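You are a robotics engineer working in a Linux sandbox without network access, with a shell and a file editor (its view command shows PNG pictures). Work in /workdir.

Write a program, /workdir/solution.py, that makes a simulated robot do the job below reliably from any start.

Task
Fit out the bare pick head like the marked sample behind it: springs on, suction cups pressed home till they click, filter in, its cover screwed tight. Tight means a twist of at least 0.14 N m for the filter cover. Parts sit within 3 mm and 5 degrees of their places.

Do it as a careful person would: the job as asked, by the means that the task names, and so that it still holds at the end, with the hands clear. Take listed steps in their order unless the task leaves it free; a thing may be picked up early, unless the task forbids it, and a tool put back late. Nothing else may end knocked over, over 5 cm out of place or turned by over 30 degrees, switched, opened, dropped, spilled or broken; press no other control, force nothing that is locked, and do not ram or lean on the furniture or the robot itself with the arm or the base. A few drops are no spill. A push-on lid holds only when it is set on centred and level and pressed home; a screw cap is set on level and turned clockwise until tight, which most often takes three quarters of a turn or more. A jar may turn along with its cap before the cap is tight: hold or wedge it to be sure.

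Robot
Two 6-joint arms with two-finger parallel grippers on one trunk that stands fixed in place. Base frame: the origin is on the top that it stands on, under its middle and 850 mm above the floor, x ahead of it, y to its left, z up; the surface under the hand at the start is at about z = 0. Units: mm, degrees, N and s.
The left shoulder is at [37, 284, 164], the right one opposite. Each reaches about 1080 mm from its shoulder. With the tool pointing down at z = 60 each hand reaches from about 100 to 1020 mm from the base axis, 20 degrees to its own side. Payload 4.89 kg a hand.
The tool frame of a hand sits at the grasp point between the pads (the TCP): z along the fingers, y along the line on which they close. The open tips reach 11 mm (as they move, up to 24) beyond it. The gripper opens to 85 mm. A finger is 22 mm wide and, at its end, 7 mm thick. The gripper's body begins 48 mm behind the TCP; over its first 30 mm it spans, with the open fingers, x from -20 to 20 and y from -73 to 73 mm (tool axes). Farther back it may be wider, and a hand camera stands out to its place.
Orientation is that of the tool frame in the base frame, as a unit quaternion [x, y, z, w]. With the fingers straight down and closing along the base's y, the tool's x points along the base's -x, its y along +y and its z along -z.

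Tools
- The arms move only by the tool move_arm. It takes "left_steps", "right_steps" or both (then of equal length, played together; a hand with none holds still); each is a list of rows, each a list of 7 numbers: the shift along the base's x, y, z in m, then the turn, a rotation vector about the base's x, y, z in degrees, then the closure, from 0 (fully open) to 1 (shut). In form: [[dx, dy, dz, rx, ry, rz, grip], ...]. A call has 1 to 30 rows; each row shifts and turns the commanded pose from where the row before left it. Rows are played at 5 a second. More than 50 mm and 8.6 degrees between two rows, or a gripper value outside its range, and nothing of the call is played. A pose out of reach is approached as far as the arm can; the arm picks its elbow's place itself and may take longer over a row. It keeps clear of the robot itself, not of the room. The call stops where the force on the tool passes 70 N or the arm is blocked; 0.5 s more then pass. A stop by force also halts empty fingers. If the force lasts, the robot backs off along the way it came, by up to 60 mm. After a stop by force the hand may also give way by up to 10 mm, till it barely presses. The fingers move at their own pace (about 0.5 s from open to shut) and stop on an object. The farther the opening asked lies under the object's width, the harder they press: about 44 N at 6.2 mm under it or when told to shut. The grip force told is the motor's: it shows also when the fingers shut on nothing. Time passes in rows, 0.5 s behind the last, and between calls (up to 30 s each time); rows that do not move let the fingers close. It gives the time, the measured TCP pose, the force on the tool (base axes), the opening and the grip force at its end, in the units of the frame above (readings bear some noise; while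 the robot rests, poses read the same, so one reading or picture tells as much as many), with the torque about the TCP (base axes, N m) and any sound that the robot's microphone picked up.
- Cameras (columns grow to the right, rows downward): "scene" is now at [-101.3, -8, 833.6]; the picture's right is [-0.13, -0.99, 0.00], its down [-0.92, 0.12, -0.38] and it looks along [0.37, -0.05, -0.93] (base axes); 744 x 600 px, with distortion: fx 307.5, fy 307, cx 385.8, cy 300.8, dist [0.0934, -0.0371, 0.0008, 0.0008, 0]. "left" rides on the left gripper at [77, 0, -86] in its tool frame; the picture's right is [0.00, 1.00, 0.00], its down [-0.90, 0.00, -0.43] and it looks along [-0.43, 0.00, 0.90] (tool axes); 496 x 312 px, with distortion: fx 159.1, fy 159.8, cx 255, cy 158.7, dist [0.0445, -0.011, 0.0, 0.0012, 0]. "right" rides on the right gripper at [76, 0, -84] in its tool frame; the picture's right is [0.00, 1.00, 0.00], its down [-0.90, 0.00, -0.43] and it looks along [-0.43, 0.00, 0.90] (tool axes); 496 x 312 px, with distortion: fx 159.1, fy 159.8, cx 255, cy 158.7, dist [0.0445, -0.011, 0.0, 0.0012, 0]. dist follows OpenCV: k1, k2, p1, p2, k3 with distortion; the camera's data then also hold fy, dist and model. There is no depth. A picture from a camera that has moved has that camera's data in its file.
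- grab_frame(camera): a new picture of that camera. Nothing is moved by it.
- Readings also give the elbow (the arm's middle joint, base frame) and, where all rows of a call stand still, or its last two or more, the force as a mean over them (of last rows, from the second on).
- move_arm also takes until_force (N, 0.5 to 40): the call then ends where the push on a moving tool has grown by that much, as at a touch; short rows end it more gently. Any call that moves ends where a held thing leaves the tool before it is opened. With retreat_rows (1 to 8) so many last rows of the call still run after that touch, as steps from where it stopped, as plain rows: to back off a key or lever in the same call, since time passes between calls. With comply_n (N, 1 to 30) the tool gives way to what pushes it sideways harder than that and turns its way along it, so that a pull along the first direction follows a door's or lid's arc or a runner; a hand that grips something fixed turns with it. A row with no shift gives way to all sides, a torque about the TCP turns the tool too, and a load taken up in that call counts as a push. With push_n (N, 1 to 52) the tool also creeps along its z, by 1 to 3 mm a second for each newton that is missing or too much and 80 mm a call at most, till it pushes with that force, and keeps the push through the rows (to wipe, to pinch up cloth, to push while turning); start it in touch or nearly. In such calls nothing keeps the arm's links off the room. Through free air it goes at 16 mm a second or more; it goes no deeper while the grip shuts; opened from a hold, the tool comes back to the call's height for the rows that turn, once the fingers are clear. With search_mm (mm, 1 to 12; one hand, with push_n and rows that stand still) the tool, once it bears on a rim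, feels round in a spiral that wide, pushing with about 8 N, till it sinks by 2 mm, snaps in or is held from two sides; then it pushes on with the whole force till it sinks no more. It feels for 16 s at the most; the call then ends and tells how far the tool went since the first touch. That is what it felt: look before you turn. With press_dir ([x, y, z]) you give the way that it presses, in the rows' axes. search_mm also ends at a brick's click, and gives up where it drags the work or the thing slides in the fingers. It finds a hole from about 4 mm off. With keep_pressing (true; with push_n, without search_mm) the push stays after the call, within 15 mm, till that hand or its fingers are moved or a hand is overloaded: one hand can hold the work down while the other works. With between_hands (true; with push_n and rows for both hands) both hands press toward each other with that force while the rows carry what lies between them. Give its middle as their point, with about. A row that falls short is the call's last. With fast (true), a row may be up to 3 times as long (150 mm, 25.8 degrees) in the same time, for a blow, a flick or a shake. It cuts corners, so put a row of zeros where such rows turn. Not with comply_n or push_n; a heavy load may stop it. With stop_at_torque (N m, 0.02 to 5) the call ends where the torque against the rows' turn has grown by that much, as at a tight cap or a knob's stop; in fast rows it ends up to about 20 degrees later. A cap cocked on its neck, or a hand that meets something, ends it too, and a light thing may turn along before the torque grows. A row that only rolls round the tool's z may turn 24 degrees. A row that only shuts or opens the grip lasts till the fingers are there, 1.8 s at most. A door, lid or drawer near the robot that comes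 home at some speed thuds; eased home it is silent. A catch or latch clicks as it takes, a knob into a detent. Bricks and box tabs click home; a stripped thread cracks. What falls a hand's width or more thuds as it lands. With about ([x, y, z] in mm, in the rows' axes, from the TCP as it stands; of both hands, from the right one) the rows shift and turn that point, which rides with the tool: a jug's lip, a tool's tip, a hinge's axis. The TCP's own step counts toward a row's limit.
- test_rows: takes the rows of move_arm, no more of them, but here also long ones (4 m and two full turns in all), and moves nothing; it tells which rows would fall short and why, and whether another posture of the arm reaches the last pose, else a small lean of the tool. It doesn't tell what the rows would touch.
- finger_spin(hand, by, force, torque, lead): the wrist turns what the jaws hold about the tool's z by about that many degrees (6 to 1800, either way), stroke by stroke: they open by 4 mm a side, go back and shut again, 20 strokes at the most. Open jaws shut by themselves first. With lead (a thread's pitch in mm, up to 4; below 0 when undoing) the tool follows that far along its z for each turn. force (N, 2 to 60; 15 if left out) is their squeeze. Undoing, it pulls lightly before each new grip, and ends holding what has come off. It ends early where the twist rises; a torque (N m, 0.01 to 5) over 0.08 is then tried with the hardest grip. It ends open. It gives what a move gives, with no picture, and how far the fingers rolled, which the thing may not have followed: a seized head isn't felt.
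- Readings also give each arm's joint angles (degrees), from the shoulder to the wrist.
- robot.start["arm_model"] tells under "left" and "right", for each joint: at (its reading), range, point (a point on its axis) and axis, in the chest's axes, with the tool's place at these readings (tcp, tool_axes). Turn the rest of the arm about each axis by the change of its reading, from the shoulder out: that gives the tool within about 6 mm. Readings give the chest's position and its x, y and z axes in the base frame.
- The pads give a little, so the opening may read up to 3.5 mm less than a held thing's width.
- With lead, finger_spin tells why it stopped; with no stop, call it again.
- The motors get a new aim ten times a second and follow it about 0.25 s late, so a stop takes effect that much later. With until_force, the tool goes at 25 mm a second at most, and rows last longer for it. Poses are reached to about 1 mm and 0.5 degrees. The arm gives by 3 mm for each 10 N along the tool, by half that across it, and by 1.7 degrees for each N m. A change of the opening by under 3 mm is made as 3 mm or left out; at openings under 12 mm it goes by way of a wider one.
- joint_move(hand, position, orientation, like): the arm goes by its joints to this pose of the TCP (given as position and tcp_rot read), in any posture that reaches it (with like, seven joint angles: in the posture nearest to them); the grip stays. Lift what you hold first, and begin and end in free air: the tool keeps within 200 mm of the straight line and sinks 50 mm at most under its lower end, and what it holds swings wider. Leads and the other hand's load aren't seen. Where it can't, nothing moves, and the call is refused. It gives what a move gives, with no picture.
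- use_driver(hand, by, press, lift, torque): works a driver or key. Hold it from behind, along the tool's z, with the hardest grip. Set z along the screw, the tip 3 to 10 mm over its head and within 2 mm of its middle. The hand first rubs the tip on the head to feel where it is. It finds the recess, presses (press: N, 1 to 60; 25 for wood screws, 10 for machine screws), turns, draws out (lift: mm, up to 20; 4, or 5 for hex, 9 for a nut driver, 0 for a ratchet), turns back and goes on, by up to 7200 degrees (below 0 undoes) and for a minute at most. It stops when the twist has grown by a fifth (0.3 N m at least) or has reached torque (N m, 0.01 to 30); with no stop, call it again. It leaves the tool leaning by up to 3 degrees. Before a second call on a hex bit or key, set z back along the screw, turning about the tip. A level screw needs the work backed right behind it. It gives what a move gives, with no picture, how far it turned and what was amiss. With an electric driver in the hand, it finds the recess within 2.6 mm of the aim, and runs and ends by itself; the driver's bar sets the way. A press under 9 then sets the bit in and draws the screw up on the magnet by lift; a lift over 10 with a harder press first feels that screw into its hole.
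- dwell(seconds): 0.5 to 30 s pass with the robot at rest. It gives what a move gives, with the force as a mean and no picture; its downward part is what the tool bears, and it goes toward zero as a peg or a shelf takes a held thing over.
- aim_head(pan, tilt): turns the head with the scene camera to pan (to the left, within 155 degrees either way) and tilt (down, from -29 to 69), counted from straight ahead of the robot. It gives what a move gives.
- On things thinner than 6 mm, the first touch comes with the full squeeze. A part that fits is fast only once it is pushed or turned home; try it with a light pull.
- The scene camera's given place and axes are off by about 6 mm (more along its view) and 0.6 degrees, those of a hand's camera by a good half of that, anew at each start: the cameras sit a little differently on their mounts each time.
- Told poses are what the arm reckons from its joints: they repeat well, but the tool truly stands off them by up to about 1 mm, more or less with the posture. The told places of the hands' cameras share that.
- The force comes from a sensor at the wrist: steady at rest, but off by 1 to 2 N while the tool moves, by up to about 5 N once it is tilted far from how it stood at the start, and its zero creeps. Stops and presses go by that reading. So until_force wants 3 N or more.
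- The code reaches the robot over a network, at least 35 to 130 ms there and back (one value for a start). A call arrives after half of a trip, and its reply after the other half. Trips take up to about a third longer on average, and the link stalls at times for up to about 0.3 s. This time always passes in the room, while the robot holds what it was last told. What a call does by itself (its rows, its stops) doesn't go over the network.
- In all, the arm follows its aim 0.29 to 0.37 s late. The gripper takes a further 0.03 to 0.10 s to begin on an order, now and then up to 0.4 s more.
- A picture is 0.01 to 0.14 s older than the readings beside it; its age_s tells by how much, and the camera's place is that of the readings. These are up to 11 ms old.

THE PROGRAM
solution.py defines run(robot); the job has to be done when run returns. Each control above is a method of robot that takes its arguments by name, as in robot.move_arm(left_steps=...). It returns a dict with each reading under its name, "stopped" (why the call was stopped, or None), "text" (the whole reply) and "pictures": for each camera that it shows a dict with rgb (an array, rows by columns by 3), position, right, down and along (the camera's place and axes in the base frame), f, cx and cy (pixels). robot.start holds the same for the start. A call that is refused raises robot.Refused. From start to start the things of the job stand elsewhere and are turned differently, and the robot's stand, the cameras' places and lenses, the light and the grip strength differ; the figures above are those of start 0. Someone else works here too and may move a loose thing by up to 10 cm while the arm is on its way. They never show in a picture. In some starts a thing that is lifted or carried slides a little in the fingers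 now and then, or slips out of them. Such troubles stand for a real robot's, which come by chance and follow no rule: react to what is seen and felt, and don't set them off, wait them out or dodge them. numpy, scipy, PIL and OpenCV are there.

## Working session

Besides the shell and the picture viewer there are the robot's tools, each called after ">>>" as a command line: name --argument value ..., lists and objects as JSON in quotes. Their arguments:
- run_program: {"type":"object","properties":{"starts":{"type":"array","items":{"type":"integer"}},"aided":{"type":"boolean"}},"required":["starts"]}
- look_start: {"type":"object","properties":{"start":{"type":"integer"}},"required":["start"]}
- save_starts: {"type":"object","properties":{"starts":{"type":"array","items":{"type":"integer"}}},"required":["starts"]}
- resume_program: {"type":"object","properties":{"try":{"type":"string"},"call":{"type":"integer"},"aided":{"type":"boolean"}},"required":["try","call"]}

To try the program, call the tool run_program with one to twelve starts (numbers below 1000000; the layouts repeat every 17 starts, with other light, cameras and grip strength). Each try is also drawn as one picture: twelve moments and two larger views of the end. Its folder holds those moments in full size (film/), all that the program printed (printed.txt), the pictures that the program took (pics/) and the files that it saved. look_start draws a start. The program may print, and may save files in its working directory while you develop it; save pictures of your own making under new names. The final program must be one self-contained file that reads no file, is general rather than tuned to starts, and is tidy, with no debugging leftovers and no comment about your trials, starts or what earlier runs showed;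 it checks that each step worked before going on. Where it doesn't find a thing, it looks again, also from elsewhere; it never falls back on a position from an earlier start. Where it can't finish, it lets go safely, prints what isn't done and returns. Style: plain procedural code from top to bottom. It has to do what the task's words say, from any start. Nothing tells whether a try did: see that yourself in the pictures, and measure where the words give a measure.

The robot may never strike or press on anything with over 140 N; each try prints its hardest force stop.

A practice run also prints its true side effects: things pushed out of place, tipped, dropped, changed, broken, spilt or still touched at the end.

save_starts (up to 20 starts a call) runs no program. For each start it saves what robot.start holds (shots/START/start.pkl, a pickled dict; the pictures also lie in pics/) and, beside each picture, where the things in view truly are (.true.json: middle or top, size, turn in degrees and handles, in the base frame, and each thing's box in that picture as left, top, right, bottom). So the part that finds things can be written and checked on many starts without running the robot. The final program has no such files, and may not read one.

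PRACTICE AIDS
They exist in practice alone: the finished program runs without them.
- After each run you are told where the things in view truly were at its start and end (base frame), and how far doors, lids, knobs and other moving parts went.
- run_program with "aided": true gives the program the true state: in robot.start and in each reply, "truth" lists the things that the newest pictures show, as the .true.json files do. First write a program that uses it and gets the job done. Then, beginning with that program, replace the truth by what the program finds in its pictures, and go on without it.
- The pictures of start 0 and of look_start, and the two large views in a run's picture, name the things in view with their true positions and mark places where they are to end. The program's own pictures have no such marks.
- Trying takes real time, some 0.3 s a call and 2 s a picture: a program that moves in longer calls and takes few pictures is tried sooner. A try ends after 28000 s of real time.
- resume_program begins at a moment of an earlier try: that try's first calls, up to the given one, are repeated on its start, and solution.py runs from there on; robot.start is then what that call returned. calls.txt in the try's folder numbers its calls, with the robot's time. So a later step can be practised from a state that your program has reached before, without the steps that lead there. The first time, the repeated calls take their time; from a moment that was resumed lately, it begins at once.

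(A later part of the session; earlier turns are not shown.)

```bash
cd /workdir && cat src/g_job.py
```

```text
# ---------------------------------------------------------------- getting to know the bench

def work_with(job, hand):
    park(job, other(hand))
    job.active = hand


def locate_head(job):
    """Look along the bench until the bare head is seen, and lay the map out round it."""
    for x, y in itertools.product((230.0, 330.0), (80.0, 280.0, -120.0, 480.0, -320.0)):
        hand = "left" if y > 0.0 else "right"
        work_with(job, hand)
        axes = tool_axes(-20.0 * SIDE[hand])
        if travel(job, hand, (np.array([x, y, 330.0]) - axes @ CAMERA, axes), FULL_OPENING):
            job.head = find_head(look(job, hand))
            if job.head is not None:
                job.grid = level_grid(job.head[:2] - [400.0, 640.0], job.head[:2] + [360.0, 640.0], CELL, BOARD_TOP)
                job.tall = np.zeros(job.grid.shape[:2])
                return
    raise Mishap("the bare pick head is nowhere to be seen")


def calibrate(job, hand):
    """Find how the hand's camera really sits, from pictures of the block taken with the hand turned many ways."""
    work_with(job, hand)
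    goals, shots, turns = [], [], []
    for turn, along, height in ((-125, 0, 84), (-80, -25, 84), (-40, 30, 84), (0, -55, 84), (0, 0, 132),
                                (0, 55, 84), (40, -30, 84), (80, 25, 84), (125, 0, 84)):
        goal = on_head(job.head, along, 0.0, height), tool_axes(wrap(2.0 * job.head[3] - 180.0) / 2.0 + turn)
        if body_gap(job, hand, *goal, FULL_OPENING) > 0.0:
            goals.append((turn, goal))
    for turn, goal in goals if len(goals) >= 5 else ():
        if travel(job, hand, goal, FULL_OPENING, LOW_TRAVEL_HEIGHT):
            shots.append(look(job, hand))
            turns.append(turn)
    if len(shots) >= 4 and np.ptp(turns) >= 75:
        head, mount, share = fit_head(shots, job.head, [10, 10, 0, 5, 0.5, 0.5], [4, 4, 6, 0.5, 0.5, 0.5],
                                      (12, 6, 3, 1.5, 1.5))
        if share > 0.7:
            job.mounts[hand], job.woods[hand], job.blocks[hand], job.head = mount, wood_colour(shots), head, head


def survey(job, attempt):
    """Picture the bench round the head from above and map it; later attempts look farther and from other places."""
    rows = [(110.0, 286.0, 400.0), (290.0, 286.0, 400.0), (440.0, 330.0, 240.0)]
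    if attempt > 1:
        rows = [(40.0 + 30.0 * (attempt % 2), 286.0, 480.0), (200.0, 286.0, 480.0), (350.0, 286.0, 480.0), rows[2]]
    middle = job.head[1] + (0.0, 0.0, 0.0, 50.0, -50.0)[attempt % 5]
    views = [np.array([x, middle + y, height]) for x, height, half in rows for y in np.arange(-half, half + 1.0, 160.0)]
    shots = []
    for hand in sorted(job.blocks, key=lambda each: each != job.active):
        work_with(job, hand)
        for view in sorted(views, key=lambda each: SIDE[hand] * each[1]):
            if (view[1] > 0.0) == (hand == "left") or len(job.blocks) == 1:
                with contextlib.suppress(Mishap):
                    shots.append(look_down_on(job, hand, view, [(view[2], 0.0), (view[2], 25.0)], FULL_OPENING, 0.0))
    shots = [shot for shot in shots if shot is not None]
    if not shots:
        raise Mishap("the bench cannot be surveyed")
    map_bench(job, shots)


def get_bearings(job):
    """Find the head, calibrate the hands' cameras on it and map the bench."""
    for attempt in range(3):
        try:
            locate_head(job)
            for hand in (job.active, other(job.active)):
                if hand not in job.blocks:
                    calibrate(job, hand)
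            survey(job, attempt)
            return
        except Mishap as mishap:
            print(f"{mishap}; trying again")
    raise Mishap("the head and the bench could not be made out")


def forget(job, spot):
    job.spots = [each for each in job.spots if each is not spot]


def make_out(job, shot, spot):
    """Note which part the picture shows at the spot; tells whether anything is there."""
    spot.part = find_standing(job, shot, spot.place, 7.0)
    if spot.part is None:
        same = min(spots_near(job, shot, spot.place), key=lambda each: distance(each.place, spot.place), default=None)
        if same is None or distance(same.place, spot.place) > 14.0:
            return False
        spot.place, spot.cells, spot.blue = same.place, same.cells, same.blue
        upright = find_standing(job, shot, spot.place, 14.0)
        spot.part = upright if upright and (upright.kind == "cup") == spot.blue else find_lying(job, shot, spot)
    spot.kind = spot.part.kind if spot.part else "other"
    if spot.part:
        spot.place, spot.cells = spot.part.middle * [1, 1, 0], job.grid[covered_by(spot.part, job.grid, 1.0)]
        job.spots = [each for each in job.spots if each is spot or not covered_by(spot.part, each.place, 0.0)]
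        job.tall[covered_by(spot.part, job.grid, 7.0)] = 0.0
    return True


def inspect(job, hand, spot):
    """Look at a spot from straight above and note what is there and near it; tells whether the hand got that view."""
    stances = [(190.0, 0.0), (165.0, 25.0), (200.0, 25.0), (165.0, 42.0), (215.0, 0.0), (240.0, 25.0)]
    for _ in range(3):
        shot = look_down_on(job, hand, spot.place, stances, 30.0)
        if shot is None:
            return False
        if not make_out(job, shot, spot):
            forget(job, spot)
            break
        if distance(spot.place, shot.origin) < 3.0:
            break
    job.spots += [each for each in spots_near(job, shot, spot.place)
                  if all(distance(each.place, old.place) > 12.0 for old in job.spots)]
    return True


def likeliest_spot(job, name, passed):
    """The spot most likely to hold a part of this kind, or None."""
    def doubt(spot):
        area = max(len(spot.cells) * CELL ** 2, 120.0)
        usual = {"spring": 210.0, "cup": 430.0, "filter": 330.0, "cover": 900.0}[name]
        return (abs(np.log(area / usual)) + 2.0 * (spot.blue != (name == "cup")) - 3.0 * (spot.kind == name)
                + (0.7 if name == "spring" else -0.7) * (not on_board(job, spot.place, 4.0)))
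    return min((spot for spot in job.spots if spot.kind in (None, name) and not any(spot is each for each in passed)),
               key=doubt, default=None)


# ---------------------------------------------------------------- handling the parts

def gripped(job, hand):
    kind = KINDS[job.held.kind]
    return kind.shut + 1.5 < job.reading[hand + "_grip_width"] < kind.width + 3.0


def check_grip(job, hand):
    if not gripped(job, hand):
        raise Mishap(f"the {job.held.kind} is not in the fingers")


def let_go(job, hand):
    opening = KINDS[job.held.kind].wide
    set_fingers(job, hand, opening)
    job.held = None
    shift(job, hand, 12.0 * UP, opening, 4.0)
    shift(job, hand, 48.0 * UP, opening)


def pick(job, hand, spot, options):
    """Take the part at the spot by the first of the grasps that the arm can reach; tells whether there was one."""
    part = spot.part
    for _, (place, axes), held in options[:40]:
        kind = KINDS[held.kind]
        lowest = (hand_points(kind.wide) @ axes[2]).min()
        hover = place * [1, 1, 0] + max(place[2] + 45.0, 55.0 - lowest) * UP
        if travel(job, hand, (hover, axes), kind.wide, then=[(place, axes)]):
            break
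    else:
        return False
    forget(job, spot)
    if not still_there(job, look(job, hand), part):
        raise Mishap(f"the {part.kind} is no longer where it was")
    settle(job, hand, hover, kind.wide, 0.6)
    touched = shift(job, hand, place - hover, kind.wide, 3.0, until_force=5.0)
    if not touched and pose(job, hand)[0][2] > place[2] + 2.0:
        shift(job, hand, place - pose(job, hand)[0], kind.wide, 3.0, until_force=5.0)
    if pose(job, hand)[0][2] > place[2] + 3.0:
        shift(job, hand, hover - pose(job, hand)[0], kind.wide, 10.0)
        raise Mishap(f"the fingers met something on the way to the {part.kind}")
    set_fingers(job, hand, kind.shut)
    job.held = SimpleNamespace(kind=held.kind, middle=in_hand(part, *pose(job, hand)).middle, lean=held.lean)
    check_grip(job, hand)
    shift(job, hand, 14.0 * UP, kind.shut, 5.0)
    shift(job, hand, hover - pose(job, hand)[0], kind.shut)
    check_grip(job, hand)
    return True


def carry(job, hand, options, rise):
    """Bring the held part over the first of the poses that the arm can reach, and give that pose's place."""
    for _, (place, axes) in options[:40]:
        if travel(job, hand, (place + rise * UP, axes), KINDS[job.held.kind].shut, then=[(place, axes)]):
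            check_grip(job, hand)
            return place
    raise Mishap(f"the {job.held.kind} cannot be brought to its place")


def put_down(job, hand):
    """Put the held part at a free place on the bench."""
    held, kind = job.held, KINDS[job.held.kind]
    place = carry(job, hand, settings_on_bench(job, hand, held), 14.0)
    shift(job, hand, place - 7.0 * UP - pose(job, hand)[0], kind.shut, 1.5, until_force=3.5)
    check_grip(job, hand)
    middle = (pose(job, hand)[0] + pose(job, hand)[1] @ held.middle) * [1, 1, 0]
    let_go(job, hand)
    cells, name = job.grid[distance(job.grid, middle) < max(kind.length, kind.width) / 2], held.kind.removesuffix(ENDWISE)
    job.spots.append(new_spot(middle, cells, name == "cup", name))


def empty_hand(job):
    if job.held and gripped(job, job.active):
        put_down(job, job.active)
    elif job.held:
        let_go(job, job.active)


def fetch(job, name, station):
    """Find a part of this kind and take it so that it can go on its station, turning or moving it first if need be."""
    passed, moves = [], 0
    while moves < 6:
        spot = likeliest_spot(job, name, passed)
        if spot is None:
            raise Mishap(f"no {name} is to be seen within reach")
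        passed.append(spot)
        for hand in sorted(job.blocks, key=lambda each: distance(spot.place, job.bases[each])):
            work_with(job, hand)
            if not inspect(job, hand, spot):
                continue
            if spot.part is None or spot.part.kind != name:
                break
            if pick(job, hand, spot, grasps_to_fit(job, hand, spot, station)):
                return
            if pick(job, hand, spot, grasps_to_move(job, hand, spot)):
                put_down(job, hand)
                moves += 1
                break
    raise Mishap(f"the {name} cannot be stood upright")


# ---------------------------------------------------------------- fitting the parts

def sight_head(job, hand):
    """The block as this hand sees it from where it is."""
    head, _, share = fit_head([look(job, hand)], job.blocks[hand], [1.5, 1.5, 0, 0.5, 0, 0], np.zeros(6), (3, 1.5, 1.5))
    return head if share > 0.5 else job.blocks[hand]


def press(job, hand, opening, force, **options):
    """Press straight down; tells whether something clicked."""
    play(job, hand, [[0.0] * 6 + [closure(opening)]] * 10, push_n=force, press_dir=[0.0, 0.0, -1.0], **options)
    return job.clicked


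def mount(job, hand, station):
    """Lower the held part over its pin, feeling round for it where the part comes down on the pin's end."""
    held, kind = job.held, KINDS[job.held.kind]
    seat = seat_of(job.head, held.kind, station)
    carry(job, hand, settings(job, hand, held, seat, 0.0, room_heights(job, None, station)), kind.meets - kind.home + 10.0)
    axes = pose(job, hand)[1]
    home = seat_of(sight_head(job, hand), held.kind, station) - axes @ held.middle
    yaw, above = yaw_and_tilt(axes)[0], kind.meets - kind.home + 8.0
    rings = [(0.0, 1), (3.5, 2)] if held.kind == "cup" else [(0.0, 1), (2.0, 6), (3.7, 10)]
    for offset in (radius * heading(yaw + turn) for radius, count in rings for turn in np.arange(count) * 360.0 / count):
        settle(job, hand, home + offset + above * UP, kind.shut)
        shift(job, hand, -(above + 6.0) * UP, kind.shut, 1.5, until_force=4.0)
        check_grip(job, hand)
        height = pose(job, hand)[0][2] - home[2]
        if held.kind == "cup":
            search = {} if job.clicked else {"search_mm": 4.0}
            is_home = press(job, hand, kind.shut, 15.0, **search) or press(job, hand, kind.shut, 19.0)
        else:
            is_home = height < (kind.meets - kind.home) / 2
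        if is_home:
            let_go(job, hand)
            return
        above = max(height + 4.0, kind.meets - kind.home + 3.0)
        shift(job, hand, (home[2] + above - pose(job, hand)[0][2]) * UP, kind.shut, 4.0)
    raise Mishap(f"the {held.kind} does not go on")


def is_on(job, hand, name, station):
    """Whether a part of this kind is seen on the station, where the bare head shows red or brass."""
    kind = KINDS[name]
    top = seat_of(job.blocks[hand], name, station) + (-10.0 if name == "cover" else kind.length / 2) * UP
    shot = look_down_on(job, hand, top, [(215.0, 0.0), (200.0, 25.0), (250.0, 25.0), (200.0, 42.0)], 30.0)
    if shot is None:
        raise Mishap("the head cannot be seen from above")
    warmth = shot.rgb[..., 0] - shot.rgb[..., 2]
    bare = on_head(job.blocks[hand], station - 26.0 * np.sign(station), np.linspace(-16.0, 16.0, 17))
    ring = np.median(ring_values(shot, warmth, top, [3.5 if name == "cup" else kind.width / 2 - 1.3]))
    return ring < {"cup": -0.2, "cover": 0.75}.get(name, 0.55) * np.median(sample(warmth, project(shot, bare)))


def reach_over(job, hand, middle, opening, station, turns=(0.0,)):
    """Bring the upright hand's finger tips 12 mm over a station's part, free to go down to a place and turn there."""
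    points, room, options = hand_points(opening), room_heights(job, None, station), []
    place = middle + tip_reach(opening) * UP
    for yaw in np.arange(0.0, 360.0, 15.0):
        poses = [(place, tool_axes(yaw + turn)) for turn in turns]
        options.append((max(pose_cost(job, hand, *each, opening, room, points) for each in poses), poses))
    for _, poses in cheapest_first(options)[:12]:
        if travel(job, hand, (place + 32.0 * UP, poses[0][1]), opening, 125.0, then=poses):
            return place
    raise Mishap("the hand cannot get at the head")


def touch_top(job, hand, name, station):
    """Feel for the top of a part on the head with shut fingers; tells how far it stands over its home."""
    top = seat_of(job.blocks[hand], name, station) + KINDS[name].length / 2 * UP
    place = reach_over(job, hand, top, 0.0, station)
    settle(job, hand, place + 16.0 * UP, 0.0, 0.6)
    shift(job, hand, -22.0 * UP, 0.0, 1.0, until_force=3.5)
    return pose(job, hand)[0][2] - place[2]


def press_cup(job, hand, station):
    """Press a cup that sits loose on its spindle home with the finger tips."""
    touch_top(job, hand, "cup", station)
    clicked = press(job, hand, 0.0, 20.0) or press(job, hand, 0.0, 30.0)
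    shift(job, hand, 50.0 * UP, 0.0)
    if not clicked:
        raise Mishap("the cup does not click")


def screw_cover(job, hand):
    """Spin the cover down its thread and tighten it; a cover that does not get home is taken off again."""
    kind = KINDS["cover"]
    grip = seat_of(job.blocks[hand], "cover", BOSS) + (kind.length / 2 - 18.0) * UP
    place = reach_over(job, hand, grip, kind.wide, BOSS, (0.0, -25.0, -50.0, -65.0))
    place += (seat_of(sight_head(job, hand), "cover", BOSS) - grip) * [1, 1, 0]
    settle(job, hand, place + 25.0 * UP, kind.wide)
    shift(job, hand, -25.0 * UP, kind.wide, 3.0, until_force=5.0)
    for _ in range(3):
        note(job, job.robot.finger_spin(hand=hand, by=600.0, force=20.0, torque=0.2, lead=THREAD_PITCH))
        if "twist" in (job.reading["stopped"] or ""):
            break
    set_fingers(job, hand, kind.wide - 6.0)
    idle = job.reading[hand + "_moment"][2]
    set_fingers(job, hand, 0.0)
    for _ in range(30):
        play(job, hand, [[0.0] * 5 + [-0.9, 1.0]])
        twist = job.reading[hand + "_moment"][2] - idle
        if twist > TIGHT:
            break
    job.held = SimpleNamespace(kind="cover", middle=(tip_reach(kind.width) + 1.0) * UP, lean=0.0)
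    let_go(job, hand)
    proud = touch_top(job, hand, "cover", BOSS) + COVER_TRAVEL
    shift(job, hand, 30.0 * UP, 0.0)
    if twist > TIGHT and proud < 2.4:
        return
    place = reach_over(job, hand, grip, kind.wide, BOSS, (0.0, 25.0, 50.0))
    shift(job, hand, place - pose(job, hand)[0], kind.wide, 3.0, until_force=5.0)
    for _ in range(2):
        note(job, job.robot.finger_spin(hand=hand, by=-750.0, force=20.0, lead=-THREAD_PITCH))
        if job.reading[hand + "_grip_width"] < kind.width + 1.5:
            break
    set_fingers(job, hand, kind.shut)
    job.held = SimpleNamespace(kind="cover", middle=(tip_reach(kind.width) + 1.0) * UP, lean=0.0)
    shift(job, hand, 40.0 * UP, kind.shut, 3.0)
    raise Mishap("the cover does not screw down tight")


def fit(job, name, station):
    """Fit one part. After a mishap: put down what is held, look at the head and the bench again, and start over."""
    job.clicked = False
    for attempt in range(8):
        try:
            empty_hand(job)
            if attempt == 0 or not is_on(job, job.active, name, station):
                if attempt > 0:
                    survey(job, attempt)
                job.clicked = False
                fetch(job, name, station)
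                mount(job, job.active, station)
                if not is_on(job, job.active, name, station):
                    raise Mishap(f"the {name} is not on the head")
            if name == "cup" and not job.clicked:
                press_cup(job, job.active, station)
            if name == "cover":
                screw_cover(job, job.active)
            return
        except Mishap as mishap:
            print(f"{mishap}; trying again")
    raise Mishap(f"the {name} could not be fitted")


def clear_away(job):
    """Let go of whatever is held, on the bench if that can be reached, and take both hands clear."""
    with contextlib.suppress(Mishap):
        empty_hand(job)
    if job.held:
        shift(job, job.active, -pose(job, job.active)[0][2] * UP, KINDS[job.held.kind].shut, 3.0, until_force=3.5)
        let_go(job, job.active)
    for hand in (job.active, other(job.active)):
        with contextlib.suppress(Mishap):
            park(job, hand)


def run(robot):
    job = SimpleNamespace(robot=robot, reading=robot.start, active="left", held=None, clicked=False, board=None,
                          spots=[], blocks={}, woods={}, mounts={hand: np.zeros(6) for hand in HANDS},
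                          bases={hand: np.add(robot.start["arm_model"][hand]["point"][0], robot.start["chest position"])
                                 for hand in HANDS})
    to_do = [(name, station) for name in ("spring", "cup") for station in SPINDLES] + [("filter", BOSS), ("cover", BOSS)]
    try:
        get_bearings(job)
        while to_do:
            fit(job, *to_do[0])
            to_do.pop(0)
    except (Mishap, robot.Refused) as reason:
        print(f"Stopped: {reason}. Not fitted: {', '.join(name for name, _ in to_do)}.")
    clear_away(job)
```

```bash
cd /workdir && cat src/c_camera.py src/d_bench.py
```

```text
# ---------------------------------------------------------------- the cameras

def as_shot(picture, wood):
    return SimpleNamespace(wood=wood, rgb=picture["rgb"].astype(np.float32) / 255.0,
                           origin=np.array(picture["position"], float),
                           axes=np.array([picture["right"], picture["down"], picture["along"]], float),
                           focus=np.array([picture["f"], picture["fy"]]),
                           middle=np.array([picture["cx"], picture["cy"]]), lens=picture["dist"])


def mounted(shot, mount):
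    """The shot with its camera's place corrected by a shift and a turn in the camera's own axes."""
    turn = Rotation.from_rotvec(mount[3:], degrees=True).as_matrix()
    return SimpleNamespace(**{**vars(shot), "origin": shot.origin + mount[:3] @ shot.axes, "axes": turn.T @ shot.axes})


def look(job, hand):
    return mounted(as_shot(job.robot.grab_frame(camera=hand)["pictures"][hand], job.woods.get(hand)), job.mounts[hand])


def project(shot, points):
    local = (np.asarray(points, float) - shot.origin) @ shot.axes.T
    depth = np.maximum(local[..., 2], 0.45 * np.hypot(local[..., 0], local[..., 1]) + 1e-6)
    x, y = local[..., 0] / depth, local[..., 1] / depth
    k1, k2, p1, p2, k3 = shot.lens
    rr = x * x + y * y
    bulge = 1.0 + rr * (k1 + rr * (k2 + rr * k3))
    return shot.middle + shot.focus * np.stack([x * bulge + 2 * p1 * x * y + p2 * (rr + 2 * x * x),
                                                y * bulge + p1 * (rr + 2 * y * y) + 2 * p2 * x * y], axis=-1)


def in_view(shot, pixels):
    """Which pixels lie in the picture and are not hidden by the fingers."""
    aside, below = np.abs(pixels[..., 0] - shot.middle[0]), pixels[..., 1] - shot.middle[1]
    return (aside < 232) & (pixels[..., 1] > 3) & (below < np.where(aside < 45, 4, np.where(aside < 125, 22, 60)))


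def sample(image, pixels):
    count = pixels.size // 2
    table = np.resize(np.clip(pixels, -9.0, 999.0).astype(np.float32), (count // 256 + 1, 256, 2))
    values = cv2.remap(np.float32(image), table, None, cv2.INTER_CUBIC, borderMode=cv2.BORDER_REPLICATE)
    return values.reshape(-1, *image.shape[2:])[:count].reshape(pixels.shape[:-1] + image.shape[2:])


def level_grid(low, high, step, height):
    x, y = np.meshgrid(np.arange(low[0], high[0] + 1e-6, step), np.arange(low[1], high[1] + 1e-6, step), indexing="ij")
    return np.stack([x, y, np.full_like(x, height)], axis=-1)


def redness(rgb):
    return (rgb[..., 0] - rgb[..., 1]) / (rgb[..., 0] + 0.08)


def blueness(rgb):
    return (rgb[..., 2] - rgb[..., 0]) / (rgb[..., 2] + 0.08)


# ---------------------------------------------------------------- the pick head

def on_head(head, along, across=0.0, height=0.0):
    """A point by its distance from the block's middle towards the spindles, to their left, and over its top."""
    return (head[:3] + np.multiply.outer(along, heading(head[3])) + np.multiply.outer(across, heading(head[3] + 90.0))
            + np.multiply.outer(height, UP))


def find_head(shot):
    """The red block that has a brass boss and no cups: its top's middle, heading, length and width, or None."""
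    grid = level_grid(shot.origin - 450.0, shot.origin + 450.0, 2.0, BLOCK_TOP)
    pixels = project(shot, grid)
    rgb, seen = sample(shot.rgb, pixels), in_view(shot, pixels)
    red = ndimage.binary_closing((redness(rgb) > 0.45) & seen, np.ones((5, 5)))
    labels, count = ndimage.label(red)
    for label in np.flatnonzero(np.bincount(labels.ravel())[1:] > 1200) + 1:
        patch = labels == label
        middle, sides, angle = cv2.minAreaRect(grid[patch][:, :2].astype(np.float32))
        head = np.array([*middle, BLOCK_TOP, angle + 90.0 * (sides[1] > sides[0]), BLOCK_LENGTH, BLOCK_WIDTH])
        around = ndimage.binary_dilation(patch, iterations=3)
        if (abs(max(sides) - BLOCK_LENGTH) > 16.0 or abs(min(sides) - BLOCK_WIDTH) > 16.0 or not seen[around].all()
                or (blueness(rgb[ndimage.binary_dilation(patch, iterations=12)]) > 0.4).sum() > 60):
            continue
        ends = [sample(shot.rgb, project(shot, on_head(head, way * BOSS + np.linspace(-9, 9, 7), 0.0, 5.0)))
                for way in (1, -1)]
        brass = [np.mean(end[:, 1] - end[:, 2]) for end in ends]
        if max(brass) - min(brass) > 0.05:
            head[3] += 180.0 * (brass[1] > brass[0])
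            return head
    return None


def outline(head):
    """Points round the block's top, and the outward direction at each."""
    lengthwise, crosswise = np.linspace(-0.47, 0.47, 40) * head[4], np.linspace(-0.36, 0.36, 12) * head[5]
    points = [on_head(head, lengthwise, way * head[5] / 2) for way in (1, -1)]
    points += [on_head(head, way * head[4] / 2, crosswise) for way in (1, -1)]
    outward = [np.tile(heading(head[3] + turn), (len(side), 1)) for turn, side in zip((90, -90, 0, 180), points)]
    return np.vstack(points), np.vstack(outward)


def trace_outline(shot, head, reach):
    """Where the red top ends in the picture, within `reach` pixels of where it is thought to."""
    points, outward = outline(head)
    pixels = project(shot, points)
    across = (project(shot, points + np.cross(outward, UP)) - pixels)[:, ::-1] * [1, -1]
    across *= np.sign(((project(shot, points + outward) - pixels) * across).sum(1))[:, None]
    across /= np.linalg.norm(across, axis=1)[:, None]
    steps = np.arange(-reach - 0.75, reach + 0.8, 0.25)
    profile = sample(shot.rgb[..., 0] - shot.rgb[..., 1], pixels[:, None] + steps[:, None] * across[:, None])
    fall, rows = profile[:, :-6] - profile[:, 6:], np.arange(len(points))
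    best = np.clip(fall.argmax(1), 1, fall.shape[1] - 2)
    before, peak, after = (fall[rows, best + k] for k in (-1, 0, 1))
    offset = steps[best + 3] + 0.125 * np.clip((before - after) / np.minimum(before - 2 * peak + after, -1e-6), -2, 2)
    side_hidden = ((shot.origin - points) * outward).sum(1) < 3.0
    usable = side_hidden & in_view(shot, pixels) & (peak > 0.3 * np.percentile(peak, 75)) & (peak > 0.02)
    return pixels + offset[:, None] * across, across, usable


def softened(misses, scale):
    """Misses shrunk so that stray ones have little say in a least squares fit."""
    return np.sign(misses) * scale * np.sqrt(np.log1p((misses / scale) ** 2))


def fit_head(shots, head, doubt, mount_doubt, reaches):
    """Fit the block and a correction of the camera's mount to the outline; also tells the share of it that fits."""
    prior, spread = np.r_[head, np.zeros(6)], np.r_[doubt, mount_doubt]
    free = spread > 0
    values = prior.copy()

    def misses(change, traces):
        values[free] = prior[free] + change * spread[free]
        points = outline(values[:6])[0]
        return np.concatenate([((project(mounted(shot, values[6:]), points) - edge) * across).sum(1)[usable]
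                               for shot, (edge, across, usable) in zip(shots, traces)])

    change = np.zeros(free.sum())
    for reach in reaches:
        traces = [trace_outline(mounted(shot, values[6:]), values[:6], reach) for shot in shots]
        change = least_squares(lambda each: np.r_[softened(misses(each, traces), 0.2 * reach), 0.3 * each], change).x
        left = misses(change, traces)
    return values[:6], values[6:], (np.abs(left) < 0.6).sum() / max(len(left), 25 * len(shots))


# ---------------------------------------------------------------- the bench

def log_colours(shot):
    """Per pixel: brightness, coolness and greenness on a log scale, and whether it is in view."""
    logs = np.log(cv2.GaussianBlur(shot.rgb, (0, 0), 0.7) + 0.04)
    tone = np.stack([logs.mean(-1), logs[..., 2] - logs[..., 0], logs @ np.float32([-0.55, 1.0, -0.45])], axis=-1)
    return tone, in_view(shot, np.dstack(np.indices(logs.shape[:2])[::-1]))


def wood_colour(shots):
    """The plywood's colour, from pictures that show little else that is warm and light."""
    tone = np.vstack([each[seen] for each, seen in map(log_colours, shots)])
    return np.median(tone[(np.abs(tone - [0.0, -0.45, 0.0]) < [1.5, 0.4, 0.09]).all(-1)], axis=0)


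def tones(shot):
    """Per pixel: brightness, coolness and greenness as log ratios to the bare plywood round it."""
    tone, seen = log_colours(shot)
    wood = seen & (np.abs(tone - shot.wood) < [0.8, 0.09, 0.04]).all(-1)
    usual = np.median(tone[wood], axis=0) if wood.mean() > 0.02 else shot.wood
    wood = (seen & (np.abs(tone - usual) < [0.4, 0.1, 0.04]).all(-1)).astype(np.float32)
    nearby = cv2.GaussianBlur((tone - usual) * wood[..., None], (0, 0), 18)
    return tone - usual - nearby / (cv2.GaussianBlur(wood, (0, 0), 18)[..., None] + 0.02)


def strangeness(tone):
    """Over 1 where a pixel is not plywood: cooler or darker than it, or of a strong colour."""
    return np.max([(tone[..., 1] - 0.18 * np.minimum(tone[..., 0], 0.0)) / 0.085, -tone[..., 1] / 0.4,
                   np.abs(tone[..., 2]) / 0.1], axis=0)


def least_over(shots, images, points, unseen=9.0):
    """The least value that any picture shows at each point; far views count for less."""
    least = np.full(points.shape[:-1], unseen)
    for shot, image in zip(shots, images):
        pixels = project(shot, points)
        far = np.maximum(np.linalg.norm((points - shot.origin)[..., :2], axis=-1) - 190.0, 0.0) / 150.0
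        least = np.where(in_view(shot, pixels), np.minimum(least, sample(image, pixels) + far), least)
    return least


def within(points, middle, angle, length, width):
    offset = points[..., :2] - middle[:2]
    return (np.abs(offset @ heading(angle)[:2]) < length / 2) & (np.abs(offset @ heading(angle + 90.0)[:2]) < width / 2)


def distance(points, place):
    return np.linalg.norm((points - place)[..., :2], axis=-1)


def morph(image, operation, radius):
    disc = cv2.getStructuringElement(cv2.MORPH_ELLIPSE, (2 * int(radius) + 1,) * 2)
    return cv2.morphologyEx(np.float32(image), operation, disc)


def best_outline(image, grid, profile, band, allowed):
    """Middle, heading and contrast of the shape, given as (along, half width), that stands out most round about."""
    step, (along, half_width) = grid[1, 0, 0] - grid[0, 0, 0], np.transpose(profile)
    half = np.ceil((np.hypot(along[-1], half_width.max()) + 1.5 * band) / step) * step
    near, best = level_grid([-half, -half], [half, half], step, 0.0), (None, 0.0, -np.inf)
    for angle in np.arange(0.0, 360.0 if np.ptp(half_width) else 180.0, 2.0):
        ahead, aside = near @ heading(angle), near @ heading(angle + 90.0)
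        outside = np.maximum(np.abs(ahead) - along[-1], np.abs(aside) - np.interp(ahead, along, half_width))
        inner = np.clip(0.5 - outside / step, 0.0, 1.0)
        outer = np.clip(0.5 - (outside - band) / step, 0.0, 1.0) - inner
        score = cv2.filter2D(np.float32(image), -1, np.float32(inner / inner.sum() - outer / outer.sum()))[allowed]
        if score.max() > best[2]:
            best = (grid[allowed][score.argmax()], angle, float(score.max()))
    return best


def on_board(job, points, margin=0.0):
    if job.board is None:
        return np.zeros(points.shape[:-1], bool)
    return within(points, *job.board, BOARD_LENGTH + 2 * margin, BOARD_WIDTH + 2 * margin)


def under_head(job, points, margin=0.0):
    return within(points, job.head, job.head[3], PLATE_LENGTH + 2 * margin, PLATE_WIDTH + 2 * margin)


def standing_out(job, shot):
    """Per pixel: over 1 where it shows neither plywood nor the bare peg board."""
    tone = tones(shot)
    value = strangeness(tone)
    if job.board is None:
        return value
    middle, angle = job.board
    corners = np.array([[1, 1], [1, -1], [-1, -1], [-1, 1]]) * [BOARD_LENGTH / 2 + 3, BOARD_WIDTH / 2 + 3]
    rim = middle + np.linspace(corners, np.roll(corners, 1, axis=0), 9).reshape(-1, 2) @ [heading(angle), heading(angle + 90.0)]
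    pixels = np.int32(project(shot, np.vstack([rim, rim - BOARD_TOP * UP])) + 0.5)
    board = cv2.fillConvexPoly(np.zeros(value.shape, np.uint8), cv2.convexHull(pixels), 1) > 0
    if not board.any():
        return value
    lighter = (tone[..., 0] - np.percentile(tone[..., 0][board], 25)) / 0.2
    steel = np.minimum(lighter, (tone[..., 1] + 0.1 * np.minimum(tone[..., 0], 0.0)) / 0.09)
    return np.where(board, morph(np.maximum(steel, blueness(shot.rgb) / 0.35), cv2.MORPH_CLOSE, 3), value)


def taken_cells(job, shots, grid):
    """Which cells of a level grid hold something, and which of them look blue."""
    images = [standing_out(job, shot) for shot in shots]
    levels = [least_over(shots, images, grid * [1, 1, 0] + height * UP) > 1.0 for height in (8.0, 24.0)[:len(shots)]]
    return np.any(levels, axis=0), least_over(shots, [-blueness(shot.rgb) for shot in shots], grid) < -0.4


def new_spot(place, cells, blue, kind=None):
    return SimpleNamespace(place=place * [1, 1, 0], cells=cells, blue=blue, kind=kind, part=None)


def spots_in(job, grid, taken, blue):
    """The small things among the taken cells; blue ones are kept apart from others that they touch."""
    spots, blue = [], morph(morph(blue, cv2.MORPH_CLOSE, 3), cv2.MORPH_DILATE, 1)
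    for is_blue in (True, False):
        cells = taken & (blue == is_blue) & ~under_head(job, grid, 2.0)
        labels, count = ndimage.label(morph(cells, cv2.MORPH_OPEN, 2))
        patches = (grid[labels == label] for label in range(1, count + 1))
        spots += [new_spot(patch.mean(0), patch, is_blue) for patch in patches if len(patch) < 600]
    return spots


def spots_near(job, shot, place):
    """The small things that one picture shows round a place, other than the parts already made out."""
    grid = level_grid(place[:2] - 90.0, place[:2] + 90.0, CELL, BOARD_TOP)
    taken, blue = taken_cells(job, [shot], grid)
    taken &= in_view(shot, project(shot, grid)) & (job.tall[cells_of(job, grid)] == 0.0)
    for part in (spot.part for spot in job.spots if spot.part):
        taken &= ~covered_by(part, grid, 4.0)
    spots = spots_in(job, grid, morph(taken, cv2.MORPH_CLOSE, 2) > 0, blue)
    return [spot for spot in spots if distance(spot.place, place) < 60.0]


def greatest_heights(shots, all_tones, places):
    """How high things can reach at the places: no higher than where plywood or a low yellow thing shows behind."""
    shapes = [morph(strangeness(tone), cv2.MORPH_CLOSE, 3) for tone in all_tones]
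    yellows = [morph((tone[..., 1] < -0.4) & (tone[..., 2] > 0.1), cv2.MORPH_CLOSE, 7) for tone in all_tones]
    high_shapes = [shape * (1.0 - yellow) for shape, yellow in zip(shapes, yellows)]
    levels = [(height + 14.0) * (least_over(shots, shapes if height < 30.0 else high_shapes, places + height * UP) > 1.0)
              for height in np.arange(20.0, 81.0, 12.0)]
    return np.max(levels, axis=0).clip(22.0)


def mark_sample(job, shots):
    """Give the sample its true heights: a flat plate, the red block and the row of parts on it."""
    red = least_over(shots, [-redness(shot.rgb) for shot in shots], job.grid * [1, 1, 0] + BLOCK_TOP * UP) < -0.45
    labels = ndimage.label(red & (job.tall > 0.0))[0]
    for label in np.flatnonzero(np.bincount(labels.ravel())[1:] > 1200) + 1:
        middle, sides, angle = cv2.minAreaRect(job.grid[labels == label][:, :2].astype(np.float32))
        if abs(max(sides) - BLOCK_LENGTH) < 30.0 and abs(min(sides) - BLOCK_WIDTH) < 30.0:
            for longer, width, height in ((50.0, 140.0, 8.0), (6.0, 58.0, 30.0), (-6.0, 42.0, 82.0)):
                part = within(job.grid, np.array(middle), angle + 90.0 * (sides[1] > sides[0]), BLOCK_LENGTH + longer, width)
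                job.tall[part & (job.tall > 0.0)] = height


def map_bench(job, shots):
    """Note the peg board, how tall the large things can be at most, and the spots where small things are."""
    grid = job.grid
    all_tones = [tones(shot) for shot in shots]
    rim = np.pad(np.zeros(np.array(grid.shape[:2]) - 30, bool), 15, constant_values=True)
    foreign = (least_over(shots, [strangeness(tone) for tone in all_tones], grid) > 1.0) & ~under_head(job, grid, 2.0) | rim
    dark = morph(least_over(shots, [-tone[..., 0] for tone in all_tones], grid) > 0.45, cv2.MORPH_CLOSE, 5)
    profile = [(way * BOARD_LENGTH / 2, BOARD_WIDTH / 2) for way in (-1, 1)]
    middle, angle, contrast = best_outline(foreign * (0.6 + 0.4 * dark), grid, profile, 8.0, foreign)
    job.board = (middle, angle) if contrast > 0.6 else None
    taken, blue = taken_cells(job, shots, grid)
    taken |= rim
    solid = morph(taken & ~under_head(job, grid, 2.0) & ~on_board(job, grid, 2.0), cv2.MORPH_CLOSE, 3)
    gaps = ndimage.label(solid == 0)[0]
    solid[np.bincount(gaps.ravel())[gaps] < 400] = 1.0
    large = morph(morph(solid, cv2.MORPH_OPEN, 22.0 / CELL), cv2.MORPH_DILATE, 4) * solid > 0
    job.tall = np.zeros(large.shape)
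    job.tall[large] = greatest_heights(shots, all_tones, grid[large] * [1, 1, 0])
    mark_sample(job, shots)
    job.spots = spots_in(job, grid, taken & ~large, blue)
    for peg in pegs(job):
        if all(distance(spot.place, peg) > 15.0 for spot in job.spots):
            job.spots.append(new_spot(peg, np.zeros((0, 3)), False))


def pegs(job):
    return [] if job.board is None else [job.board[0] + along * heading(job.board[1]) for along in PEGS]


def cells_of(job, points):
    index = np.round((points[..., :2] - job.grid[0, 0, :2]) / CELL).astype(int)
    return tuple(np.moveaxis(np.clip(index, 0, np.array(job.tall.shape) - 1), -1, 0))


def room_heights(job, but_spot=None, but_station=None):
    """How high things stand on each cell, and the same with ever wider margins round them."""
    grid, head = job.grid, job.head
    heights = np.max([BOARD_TOP * on_board(job, grid), 6.0 * under_head(job, grid),
                      22.0 * within(grid, head, head[3], BLOCK_LENGTH + 22.0, PLATE_WIDTH),
                      BLOCK_TOP * within(grid, head, head[3], BLOCK_LENGTH, BLOCK_WIDTH), job.tall], axis=0)
    for peg in pegs(job):
        if but_spot is None or distance(but_spot.place, peg) > 6.0:
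            heights[distance(grid, peg) < 3.0] = 19.0
    for spot in job.spots:
        if spot is not but_spot:
            heights[cells_of(job, spot.cells)] = 40.0
    for station in (*SPINDLES, BOSS):
        if station != but_station:
            heights[distance(grid, on_head(head, station)) < (18.0 if station == BOSS else 9.5)] = 80.0
    return [morph(heights, cv2.MORPH_DILATE, margin / CELL) for margin in (2.0, 4.0, 8.0, 14.0)]
```

```bash
cd /workdir && cat src/e_parts.py src/z_dev.py drop_test.py exp_base.py b.sh; ls runs | tail -15
```

```text
# ---------------------------------------------------------------- the parts

def ring_values(shot, image, centres, radii):
    """Picture values on level circles round the centres: centres by radii by directions."""
    turn = np.radians(np.arange(0.0, 360.0, 12.0))
    circles = np.multiply.outer(radii, np.stack([np.cos(turn), np.sin(turn), 0.0 * turn], axis=-1))
    return sample(image, project(shot, np.asarray(centres)[..., None, None, :] + circles))


def best_round(shot, image, place, height, pattern, reach):
    """The centre near `place` round which the picture is most like a pattern of (radius, value), and how like."""
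    radii = np.linspace(pattern[0][0], pattern[-1][0], 10)
    wanted = np.interp(radii, *np.transpose(pattern))[:, None]
    wanted = (wanted - wanted.mean()) / wanted.std()
    for span, step in ((reach, 0.8), (0.8, 0.1)):
        centres = level_grid(place[:2] - span, place[:2] + span, step, height).reshape(-1, 3)
        values = ring_values(shot, image, centres, radii)
        likeness = (values * wanted).mean((1, 2)) / (values.std((1, 2)) + 0.004)
        place = centres[likeness.argmax()]
    return place, likeness.max()


def support(job, place):
    return BOARD_TOP * float(on_board(job, place, 1.0))


def standing(job, name, place, way_up=1.0):
    middle = place * [1, 1, 0] + (support(job, place) + KINDS[name].length / 2) * UP
    return SimpleNamespace(kind=name, middle=middle, axis=way_up * UP)


def find_standing(job, shot, place, reach):
    """The part that stands near the place, upright or upside down, told by the rings it shows from above; or None."""
    grey, blue, floor = shot.rgb.mean(-1), blueness(shot.rgb), support(job, place)
    centre, likeness = best_round(shot, blue, place, floor + 21.0, [(5, 1), (7.5, 1), (10, 0), (12, 0)], reach)
    if likeness > 0.86 and ring_values(shot, blue, centre, [6.0]).mean() > 0.4:
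        hole, ring = np.median(ring_values(shot, grey, centre, [1.5, 6.0]), axis=-1)
        return standing(job, "cup", centre, 1.0 if hole > 0.8 * ring else -1.0)
    centre, likeness = best_round(shot, grey, place, floor + 28.0,
                                  [(3, 0), (3.6, 0.1), (5.4, 1), (6, 1), (6.4, 0.85)], reach)
    hole, ring, rim, beside = np.median(ring_values(shot, grey, centre, [2.0, 5.7, 7.5, 10.7]), axis=-1)
    strange = np.median(ring_values(shot, strangeness(tones(shot)), centre, [5.7]))
    if likeness > 0.68 and hole < 0.65 * ring and strange > 1.0:
        return standing(job, "filter" if rim > 0.85 * ring and rim > 1.22 * beside else "spring", centre)
    collar = [(13.9, 0.6), (14.7, 0.5), (16.3, 0), (18, 0.6), (19.4, 1)]
    (low, upright), (high, upside_down) = (best_round(shot, grey, place, floor + height, collar, reach)
                                           for height in (13.0, 36.0))
    if max(upright, upside_down) < 0.55:
        return None
    return standing(job, "cover", low) if upright > upside_down else standing(job, "cover", high, -1.0)


def find_lying(job, shot, spot):
    """The part that lies on its side at the spot, or None."""
    tone, strange = tones(shot), standing_out(job, shot) / 2.0
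    for name in ("cup",) if spot.blue else ("cover", "filter", "spring"):
        kind = KINDS[name]
        grid = level_grid(spot.place[:2] - 42.0, spot.place[:2] + 42.0, 0.7, support(job, spot.place) + kind.width / 2)
        image = np.clip(sample(blueness(shot.rgb) / 0.6 if spot.blue else strange, project(shot, grid)), 0.0, 1.0)
        image[under_head(job, grid, 1.0)] = 0.0
        middle, angle, contrast = best_outline(image, grid, kind.profile, 3.0, distance(grid, spot.place) < 10.0)
        inside = within(grid, middle, angle, 0.8 * kind.length, 0.6 * kind.width)
        light, cool, _ = sample(tone, project(shot, grid[inside])).T
        ahead = (grid[inside] - middle) @ heading(angle)
        if name == "cover" and light[ahead < -10.0].mean() > light[ahead > 10.0].mean():
            angle += 180.0
        looks_right = {"cover": np.percentile(light, 10) < -0.7 and image[inside].mean() > 0.7,
                       "filter": light.mean() > 0.02 and light.std() < 0.13}.get(name, True)
        if contrast > 0.4 and cool.mean() > 0.0 and looks_right:
            return SimpleNamespace(kind=name, middle=middle, axis=heading(angle))
    return None


def covered_by(part, points, margin):
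    """Which points lie under or over the part."""
    kind = KINDS[part.kind]
    if abs(part.axis[2]) > 0.5:
        return distance(points, part.middle) < kind.width / 2 + margin
    return within(points, part.middle, bearing(part.axis), kind.length + 2 * margin, kind.width + 2 * margin)


def still_there(job, shot, part):
    line = part.middle + np.multiply.outer(np.linspace(-0.3, 0.3, 7) * KINDS[part.kind].length, part.axis)
    return (sample(standing_out(job, shot), project(shot, line)) > 1.0).mean() > 0.4


# ================= dev wrapper
import pickle, time, traceback
np.set_printoptions(suppress=True, precision=1, linewidth=220)
LOG, NOTES, STACK, STOPS, TW = [], [], [], [], []
def say(*a): NOTES.append(' '.join(str(x) for x in a))
SHORT = {'spindle spring': 'spr', 'suction cup': 'cup', 'filter cartridge': 'fil', 'filter cover': 'cov'}
class Spy:
    def __init__(s, r): s.r = r; s.n = 0; s.last = r.start
    def __getattr__(s, name):
        f = getattr(s.r, name)
        if name in ('start', 'Refused'): return f
        def call(**k):
            r = f(**k); s.n += 1
            if name == 'grab_frame':
                h = k['camera']; p = dict(r['pictures'][h])
                p.update(hand=h, tag='/'.join(STACK), n=s.n, truth=[t for t in r.get('truth', []) if t['name'] in SHORT or 'head' in t['name'] or 'board' in t['name']],
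                         tool=(np.array(s.last[h + '_position']), Rotation.from_quat(s.last[h + '_tcp_rot']).as_matrix()), width=s.last[h + '_grip_width'], held=JOB[0].held)
                LOG.append(p)
                if p['held']:
                    for t in p['truth']:
                        loc = (np.array(t['centre']) - p['tool'][0]) @ p['tool'][1]
                        if t['name'] in SHORT and np.linalg.norm(loc) < 45: say('     #', s.n, 'true in hand', SHORT[t['name']], loc, 'tilt', t.get('tilt'), 'model', p['held'].middle if p['held'] else None)
            elif name != 'test_rows':
                s.last = r
                if 'mount' in STACK and ('until_force' in k or 'push_n' in k): STOPS.append(round(r[JOB[0].active + '_position'][2]))
                if STACK[-1:] == ['screw_cover'] and name == 'move_arm' and len(k[JOB[0].active + '_steps']) == 1: TW.append(round(r[JOB[0].active + '_moment'][2], 2))
                extra = [l for l in r['text'].splitlines() if l.startswith('heard')]
                if name == 'finger_spin': say('SPIN', r['stopped'], [l for l in r['text'].splitlines() if not l.startswith(('left', 'right', 'chest', 'head', 't:'))])
                if extra or (r['stopped'] and 'until_force' not in k): say('     #', s.n, STACK[-1:], name, r['stopped'], extra)
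            return r
        return call
JOB = [None]
def brief(x):
    if isinstance(x, SimpleNamespace): return '<' + ' '.join(brief(v) for k, v in vars(x).items() if k in ('kind', 'middle', 'axis', 'lean', 'part')) + '>'
    if isinstance(x, (list, tuple)): return '(' + ' '.join(brief(v) for v in x[:2]) + ')' if len(x) < 3 else '[%d]' % len(x)
    if isinstance(x, np.ndarray) and x.shape == (3, 3): return 'yaw %.0f tilt %.0f' % yaw_and_tilt(x)
    if isinstance(x, float): return '%.1f' % x
    return str(x)
def traced(name, show=True):
    f = globals()[name]
    def g(job, *a, **k):
        JOB[0] = job; STACK.append(name)
        if name == 'mount': del STOPS[:]
        n0 = job.robot.n
        try: r = f(job, *a, **k)
        except Exception as e:
            if not getattr(e, 'said', 0): say(' ' * len(STACK), '#', job.robot.n, name, 'RAISED', repr(e)); e.said = 1
            raise
        finally: STACK.pop()
        h = job.active; extra = ''
        if name == 'pick' and r: extra = '%s w %.1f F %.0f %s' % (brief(job.held), job.reading[h + '_grip_width'], job.reading[h + '_finger_force'], brief(pose(job, h)[1]))
        if name == 'inspect': extra = brief(a[1].part) + ' at ' + str(a[1].place[:2]); a = a[:1]
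        if name == 'carry': extra = brief(pose(job, h)[1])
        if name == 'mount': extra = 'stops %s' % STOPS
        if name == 'calibrate': extra = '%s %s' % (job.mounts[h], job.head)
        if name == 'survey': extra = 'board %s spots %s' % (brief(job.board), [(int(s.place[0]), int(s.place[1]), len(s.cells) * 4) for s in job.spots])
        if name == 'screw_cover': extra = 'twists %s' % TW; del TW[:]
        if name == 'is_on': extra = 'dev ' 
        if show: say(' ' * len(STACK), '#%d-%d t%.0f' % (n0, job.robot.n, job.reading['t']), name, ' '.join(brief(x) for x in a if not isinstance(x, list))[:70], '->', brief(r), extra)
        return r
    globals()[name] = g
for _n in ('calibrate', 'survey', 'inspect', 'pick', 'carry', 'mount', 'press_cup', 'screw_cover', 'put_down', 'is_on', 'touch_top'):
    if _n in globals(): traced(_n)
for _n in ('sight_head', 'locate_head', 'fetch'): traced(_n, False)
_run = run
def run(robot):
    spy = Spy(robot)
    try: _run(spy)
    except Exception: say(traceback.format_exc()); print('CRASH', traceback.format_exc()[-600:])
    job = JOB[0]
    pickle.dump((LOG, {k: v for k, v in vars(job).items() if k not in ('robot', 'reading', 'grid')}), open('log.pkl', 'wb'))
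    open('notes.txt', 'w').write('\n'.join(NOTES) + '\n')

_carry = carry
DROPS = {}
def carry(job, hand, options, rise):
    if not DROPS:
        DROPS['rng'] = np.random.default_rng(int(abs(job.robot.start['pictures']['left']['rgb'].astype(int).sum())) % 100000)
        DROPS['left'] = {'spring': 0.5, 'cup': 0.5, 'filter': 0.8, 'cover': 0.8}; DROPS['n'] = 0
    rng = DROPS['rng']
    if 'mount' in STACK and job.held.kind in DROPS['left'] and DROPS['n'] < 4 and rng.random() < DROPS['left'][job.held.kind]:
        DROPS['left'].pop(job.held.kind); DROPS['n'] += 1
        kind = KINDS[job.held.kind]
        for _, (place, axes) in options[:12]:
            poses = route(job, hand, pose(job, hand), (place + rise * UP, axes))
            if passable(job, hand, poses, kind.shut):
                follow(job, hand, poses[:max(1, int(len(poses) * rng.uniform(0.1, 1.0)))], kind.shut)
                say('DROP', job.held.kind, 'at', pose(job, hand)[0])
                set_fingers(job, hand, kind.width + 6); job.robot.dwell(seconds=1.5); set_fingers(job, hand, kind.shut)
                raise Mishap('dropped')
    return _carry(job, hand, options, rise)

def restore(robot, run_name):
    J = pickle.load(open('/workdir/runs/%s/log.pkl' % run_name, 'rb'))[1]
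    job = SimpleNamespace(**J); job.robot = robot; job.reading = robot.start; JOB[0] = job
    job.grid = level_grid(job.head[:2] - [400.0, 640.0], job.head[:2] + [360.0, 640.0], CELL, BOARD_TOP)
    return job
def truth(job, hand, near=45):
    r = job.robot.grab_frame(camera=hand); p, A = pose(job, hand); out = []
    for t in r['truth']:
        if (t['name'] in SHORT and np.linalg.norm(np.array(t['centre']) - p - 20 * A[:, 2]) < near): out.append((SHORT[t['name']], t['centre'], t['tilt'], (np.array(t['centre']) - p) @ A))
    return out
def state(job, hand):
    r = job.reading
    return 'p %s F %s M %s w %.1f g %.0f' % (r[hand + '_position'], r[hand + '_contact_force'], r[hand + '_moment'], r[hand + '_grip_width'], r[hand + '_finger_force'])
#!/bin/sh
python brief.py $1 | grep -v "inspect .* None" | grep -v "^   [0-9]* . [a-z]* ([-0-9,]*) up 1 tilt [-0-9]* w [0-9.]* | \[[0-9, ]*\] | on True" | grep -v "^   SPIN\|   survey\|^    | on False" | cut -c1-250 | awk '/fetch RAISED/{c++; if(c>2) next} /==/{c=0} {print}'
030_start80
030_start81
030_start82
031_start70
032_start70
033_start83
033_start84
033_start85
033_start86
033_start87
033_start88
033_start89
033_start90
033_start91
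033_start92
```

```bash
cd /workdir && cut -c1-220 runs/033_start83/notes.txt | head -80; cat runs/033_start83/printed.txt | head -30; ls runs/033_start83
```

```text
 #5-29 t25 calibrate left -> None [-0.5 -1.8  2.8 -0.   0.  -0.4] [275.6  -0.1  28.   89.9 199.4  43.8]
 #29-55 t53 calibrate right -> None [-0.7 -2.1  0.7 -0.4  0.4  0. ] [275.7   0.3  28.   90.2 199.6  43.8]
 #55-99 t95 survey 0 -> None board ([213.  257.6   8. ] 106.0) spots [(163, -200, 372), (277, -282, 420), (333, -336, 412), (112, 80, 380), (178, -99, 948), (200, 299, 220), (214, 256, 128), (248, 197, 188), (225, 214, 0
  #99-102 t108 inspect left -> True <spring [202.4 300.5  23. ] [0. 0. 1.]> at [202.4 300.5]
  #102-109 t121 pick left <spring <spring [202.4 300.5  23. ] [0. 0. 1.]>> -> True <spring [-1.7 -0.  24. ] -12.0> w 13.6 F 26 yaw -45 tilt 12
DROP spring at [204.8 298.3 149.9]
     # 112 ['mount'] move_arm None ['heard: thud']
  # 114 mount RAISED Mishap('dropped')
 #117-120 t134 is_on left spring 78.0 -> False dev 
 #120-164 t174 survey 1 -> None board ([213.  257.6   8. ] 106.0) spots [(163, -200, 384), (277, -282, 412), (333, -336, 408), (112, 81, 364), (178, -100, 940), (198, 299, 244), (215, 257, 148), (248, 197, 168), (225, 21
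  #166-172 t199 inspect left -> True <spring [197.5 298.3  14.8] [0.9 0.4 0. ]> at [197.5 298.3]
  #172-184 t215 pick left <spring <spring [197.5 298.3  14.8] [0.9 0.4 0. ]>> -> True <spring [-4.  -0.  23.3] 45.0> w 13.6 F 26 yaw 24 tilt 43
   # 189 carry RAISED Mishap('the spring cannot be brought to its place')
   # 209 carry RAISED Mishap('the left hand did not get where it was sent (out of reach)')
   # 237 carry RAISED Mishap('the spring cannot be brought to its place')
   # 265 carry RAISED Mishap('the spring cannot be brought to its place')
   # 293 carry RAISED Mishap('the spring cannot be brought to its place')
   # 321 carry RAISED Mishap('the spring cannot be brought to its place')
   # 349 carry RAISED Mishap('the spring cannot be brought to its place')
   # 377 carry RAISED Mishap('the spring cannot be brought to its place')
Traceback (most recent call last):
  File "solution.py", line 1342, in run
    try: _run(spy)
         ~~~~^^^^^
  File "solution.py", line 1272, in run
    clear_away(job)
    ~~~~~~~~~~^^^^^
  File "solution.py", line 1256, in clear_away
    park(job, hand)
    ~~~~^^^^^^^^^^^
  File "solution.py", line 261, in park
    if travel(job, hand, (place, axes), FULL_OPENING, height):
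       ~~~~~~^^^^^^^^^^^^^^^^^^^^^^^^^^^^^^^^^^^^^^^^^^^^^^^^
  File "solution.py", line 231, in travel
    follow(job, hand, poses, opening)
    ~~~~~~^^^^^^^^^^^^^^^^^^^^^^^^^^^
  File "solution.py", line 219, in follow
    stopped = play(job, hand, rows_through(pose(job, hand), poses, opening))
  File "solution.py", line 212, in play
    note(job, job.robot.move_arm(**{hand + "_steps": rows[first:first + 30]}, **options))
              ~~~~~~~~~~~~~~~~~~^^^^^^^^^^^^^^^^^^^^^^^^^^^^^^^^^^^^^^^^^^^^^^^^^^^^^^^^
  File "solution.py", line 1287, in call
    r = f(**k); s.n += 1
Refused: row 1 steps farther than a row can; nothing moved

dropped; trying again
the spring cannot be brought to its place; trying again
the left hand did not get where it was sent (out of reach); trying again
the spring cannot be brought to its place; trying again
the spring cannot be brought to its place; trying again
the spring cannot be brought to its place; trying again
the spring cannot be brought to its place; trying again
the spring cannot be brought to its place; trying again
Stopped: the spring could not be fitted. Not fitted: spring, spring, spring, cup, cup, cup, filter, cover.
CRASH play(job, hand, rows_through(pose(job, hand), poses, opening))
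  File "solution.py", line 212, in play
    note(job, job.robot.move_arm(**{hand + "_steps": rows[first:first + 30]}, **options))
              ~~~~~~~~~~~~~~~~~~^^^^^^^^^^^^^^^^^^^^^^^^^^^^^^^^^^^^^^^^^^^^^^^^^^^^^^^^
  File "solution.py", line 1287, in call
    r = f(**k); s.n += 1
           ~~~~~~~~~~~~^^
Refused: row 1 steps farther than a row can; nothing moved

calls.txt
film
film.png
log.pkl
notes.txt
pics
printed.txt
solution.py
```

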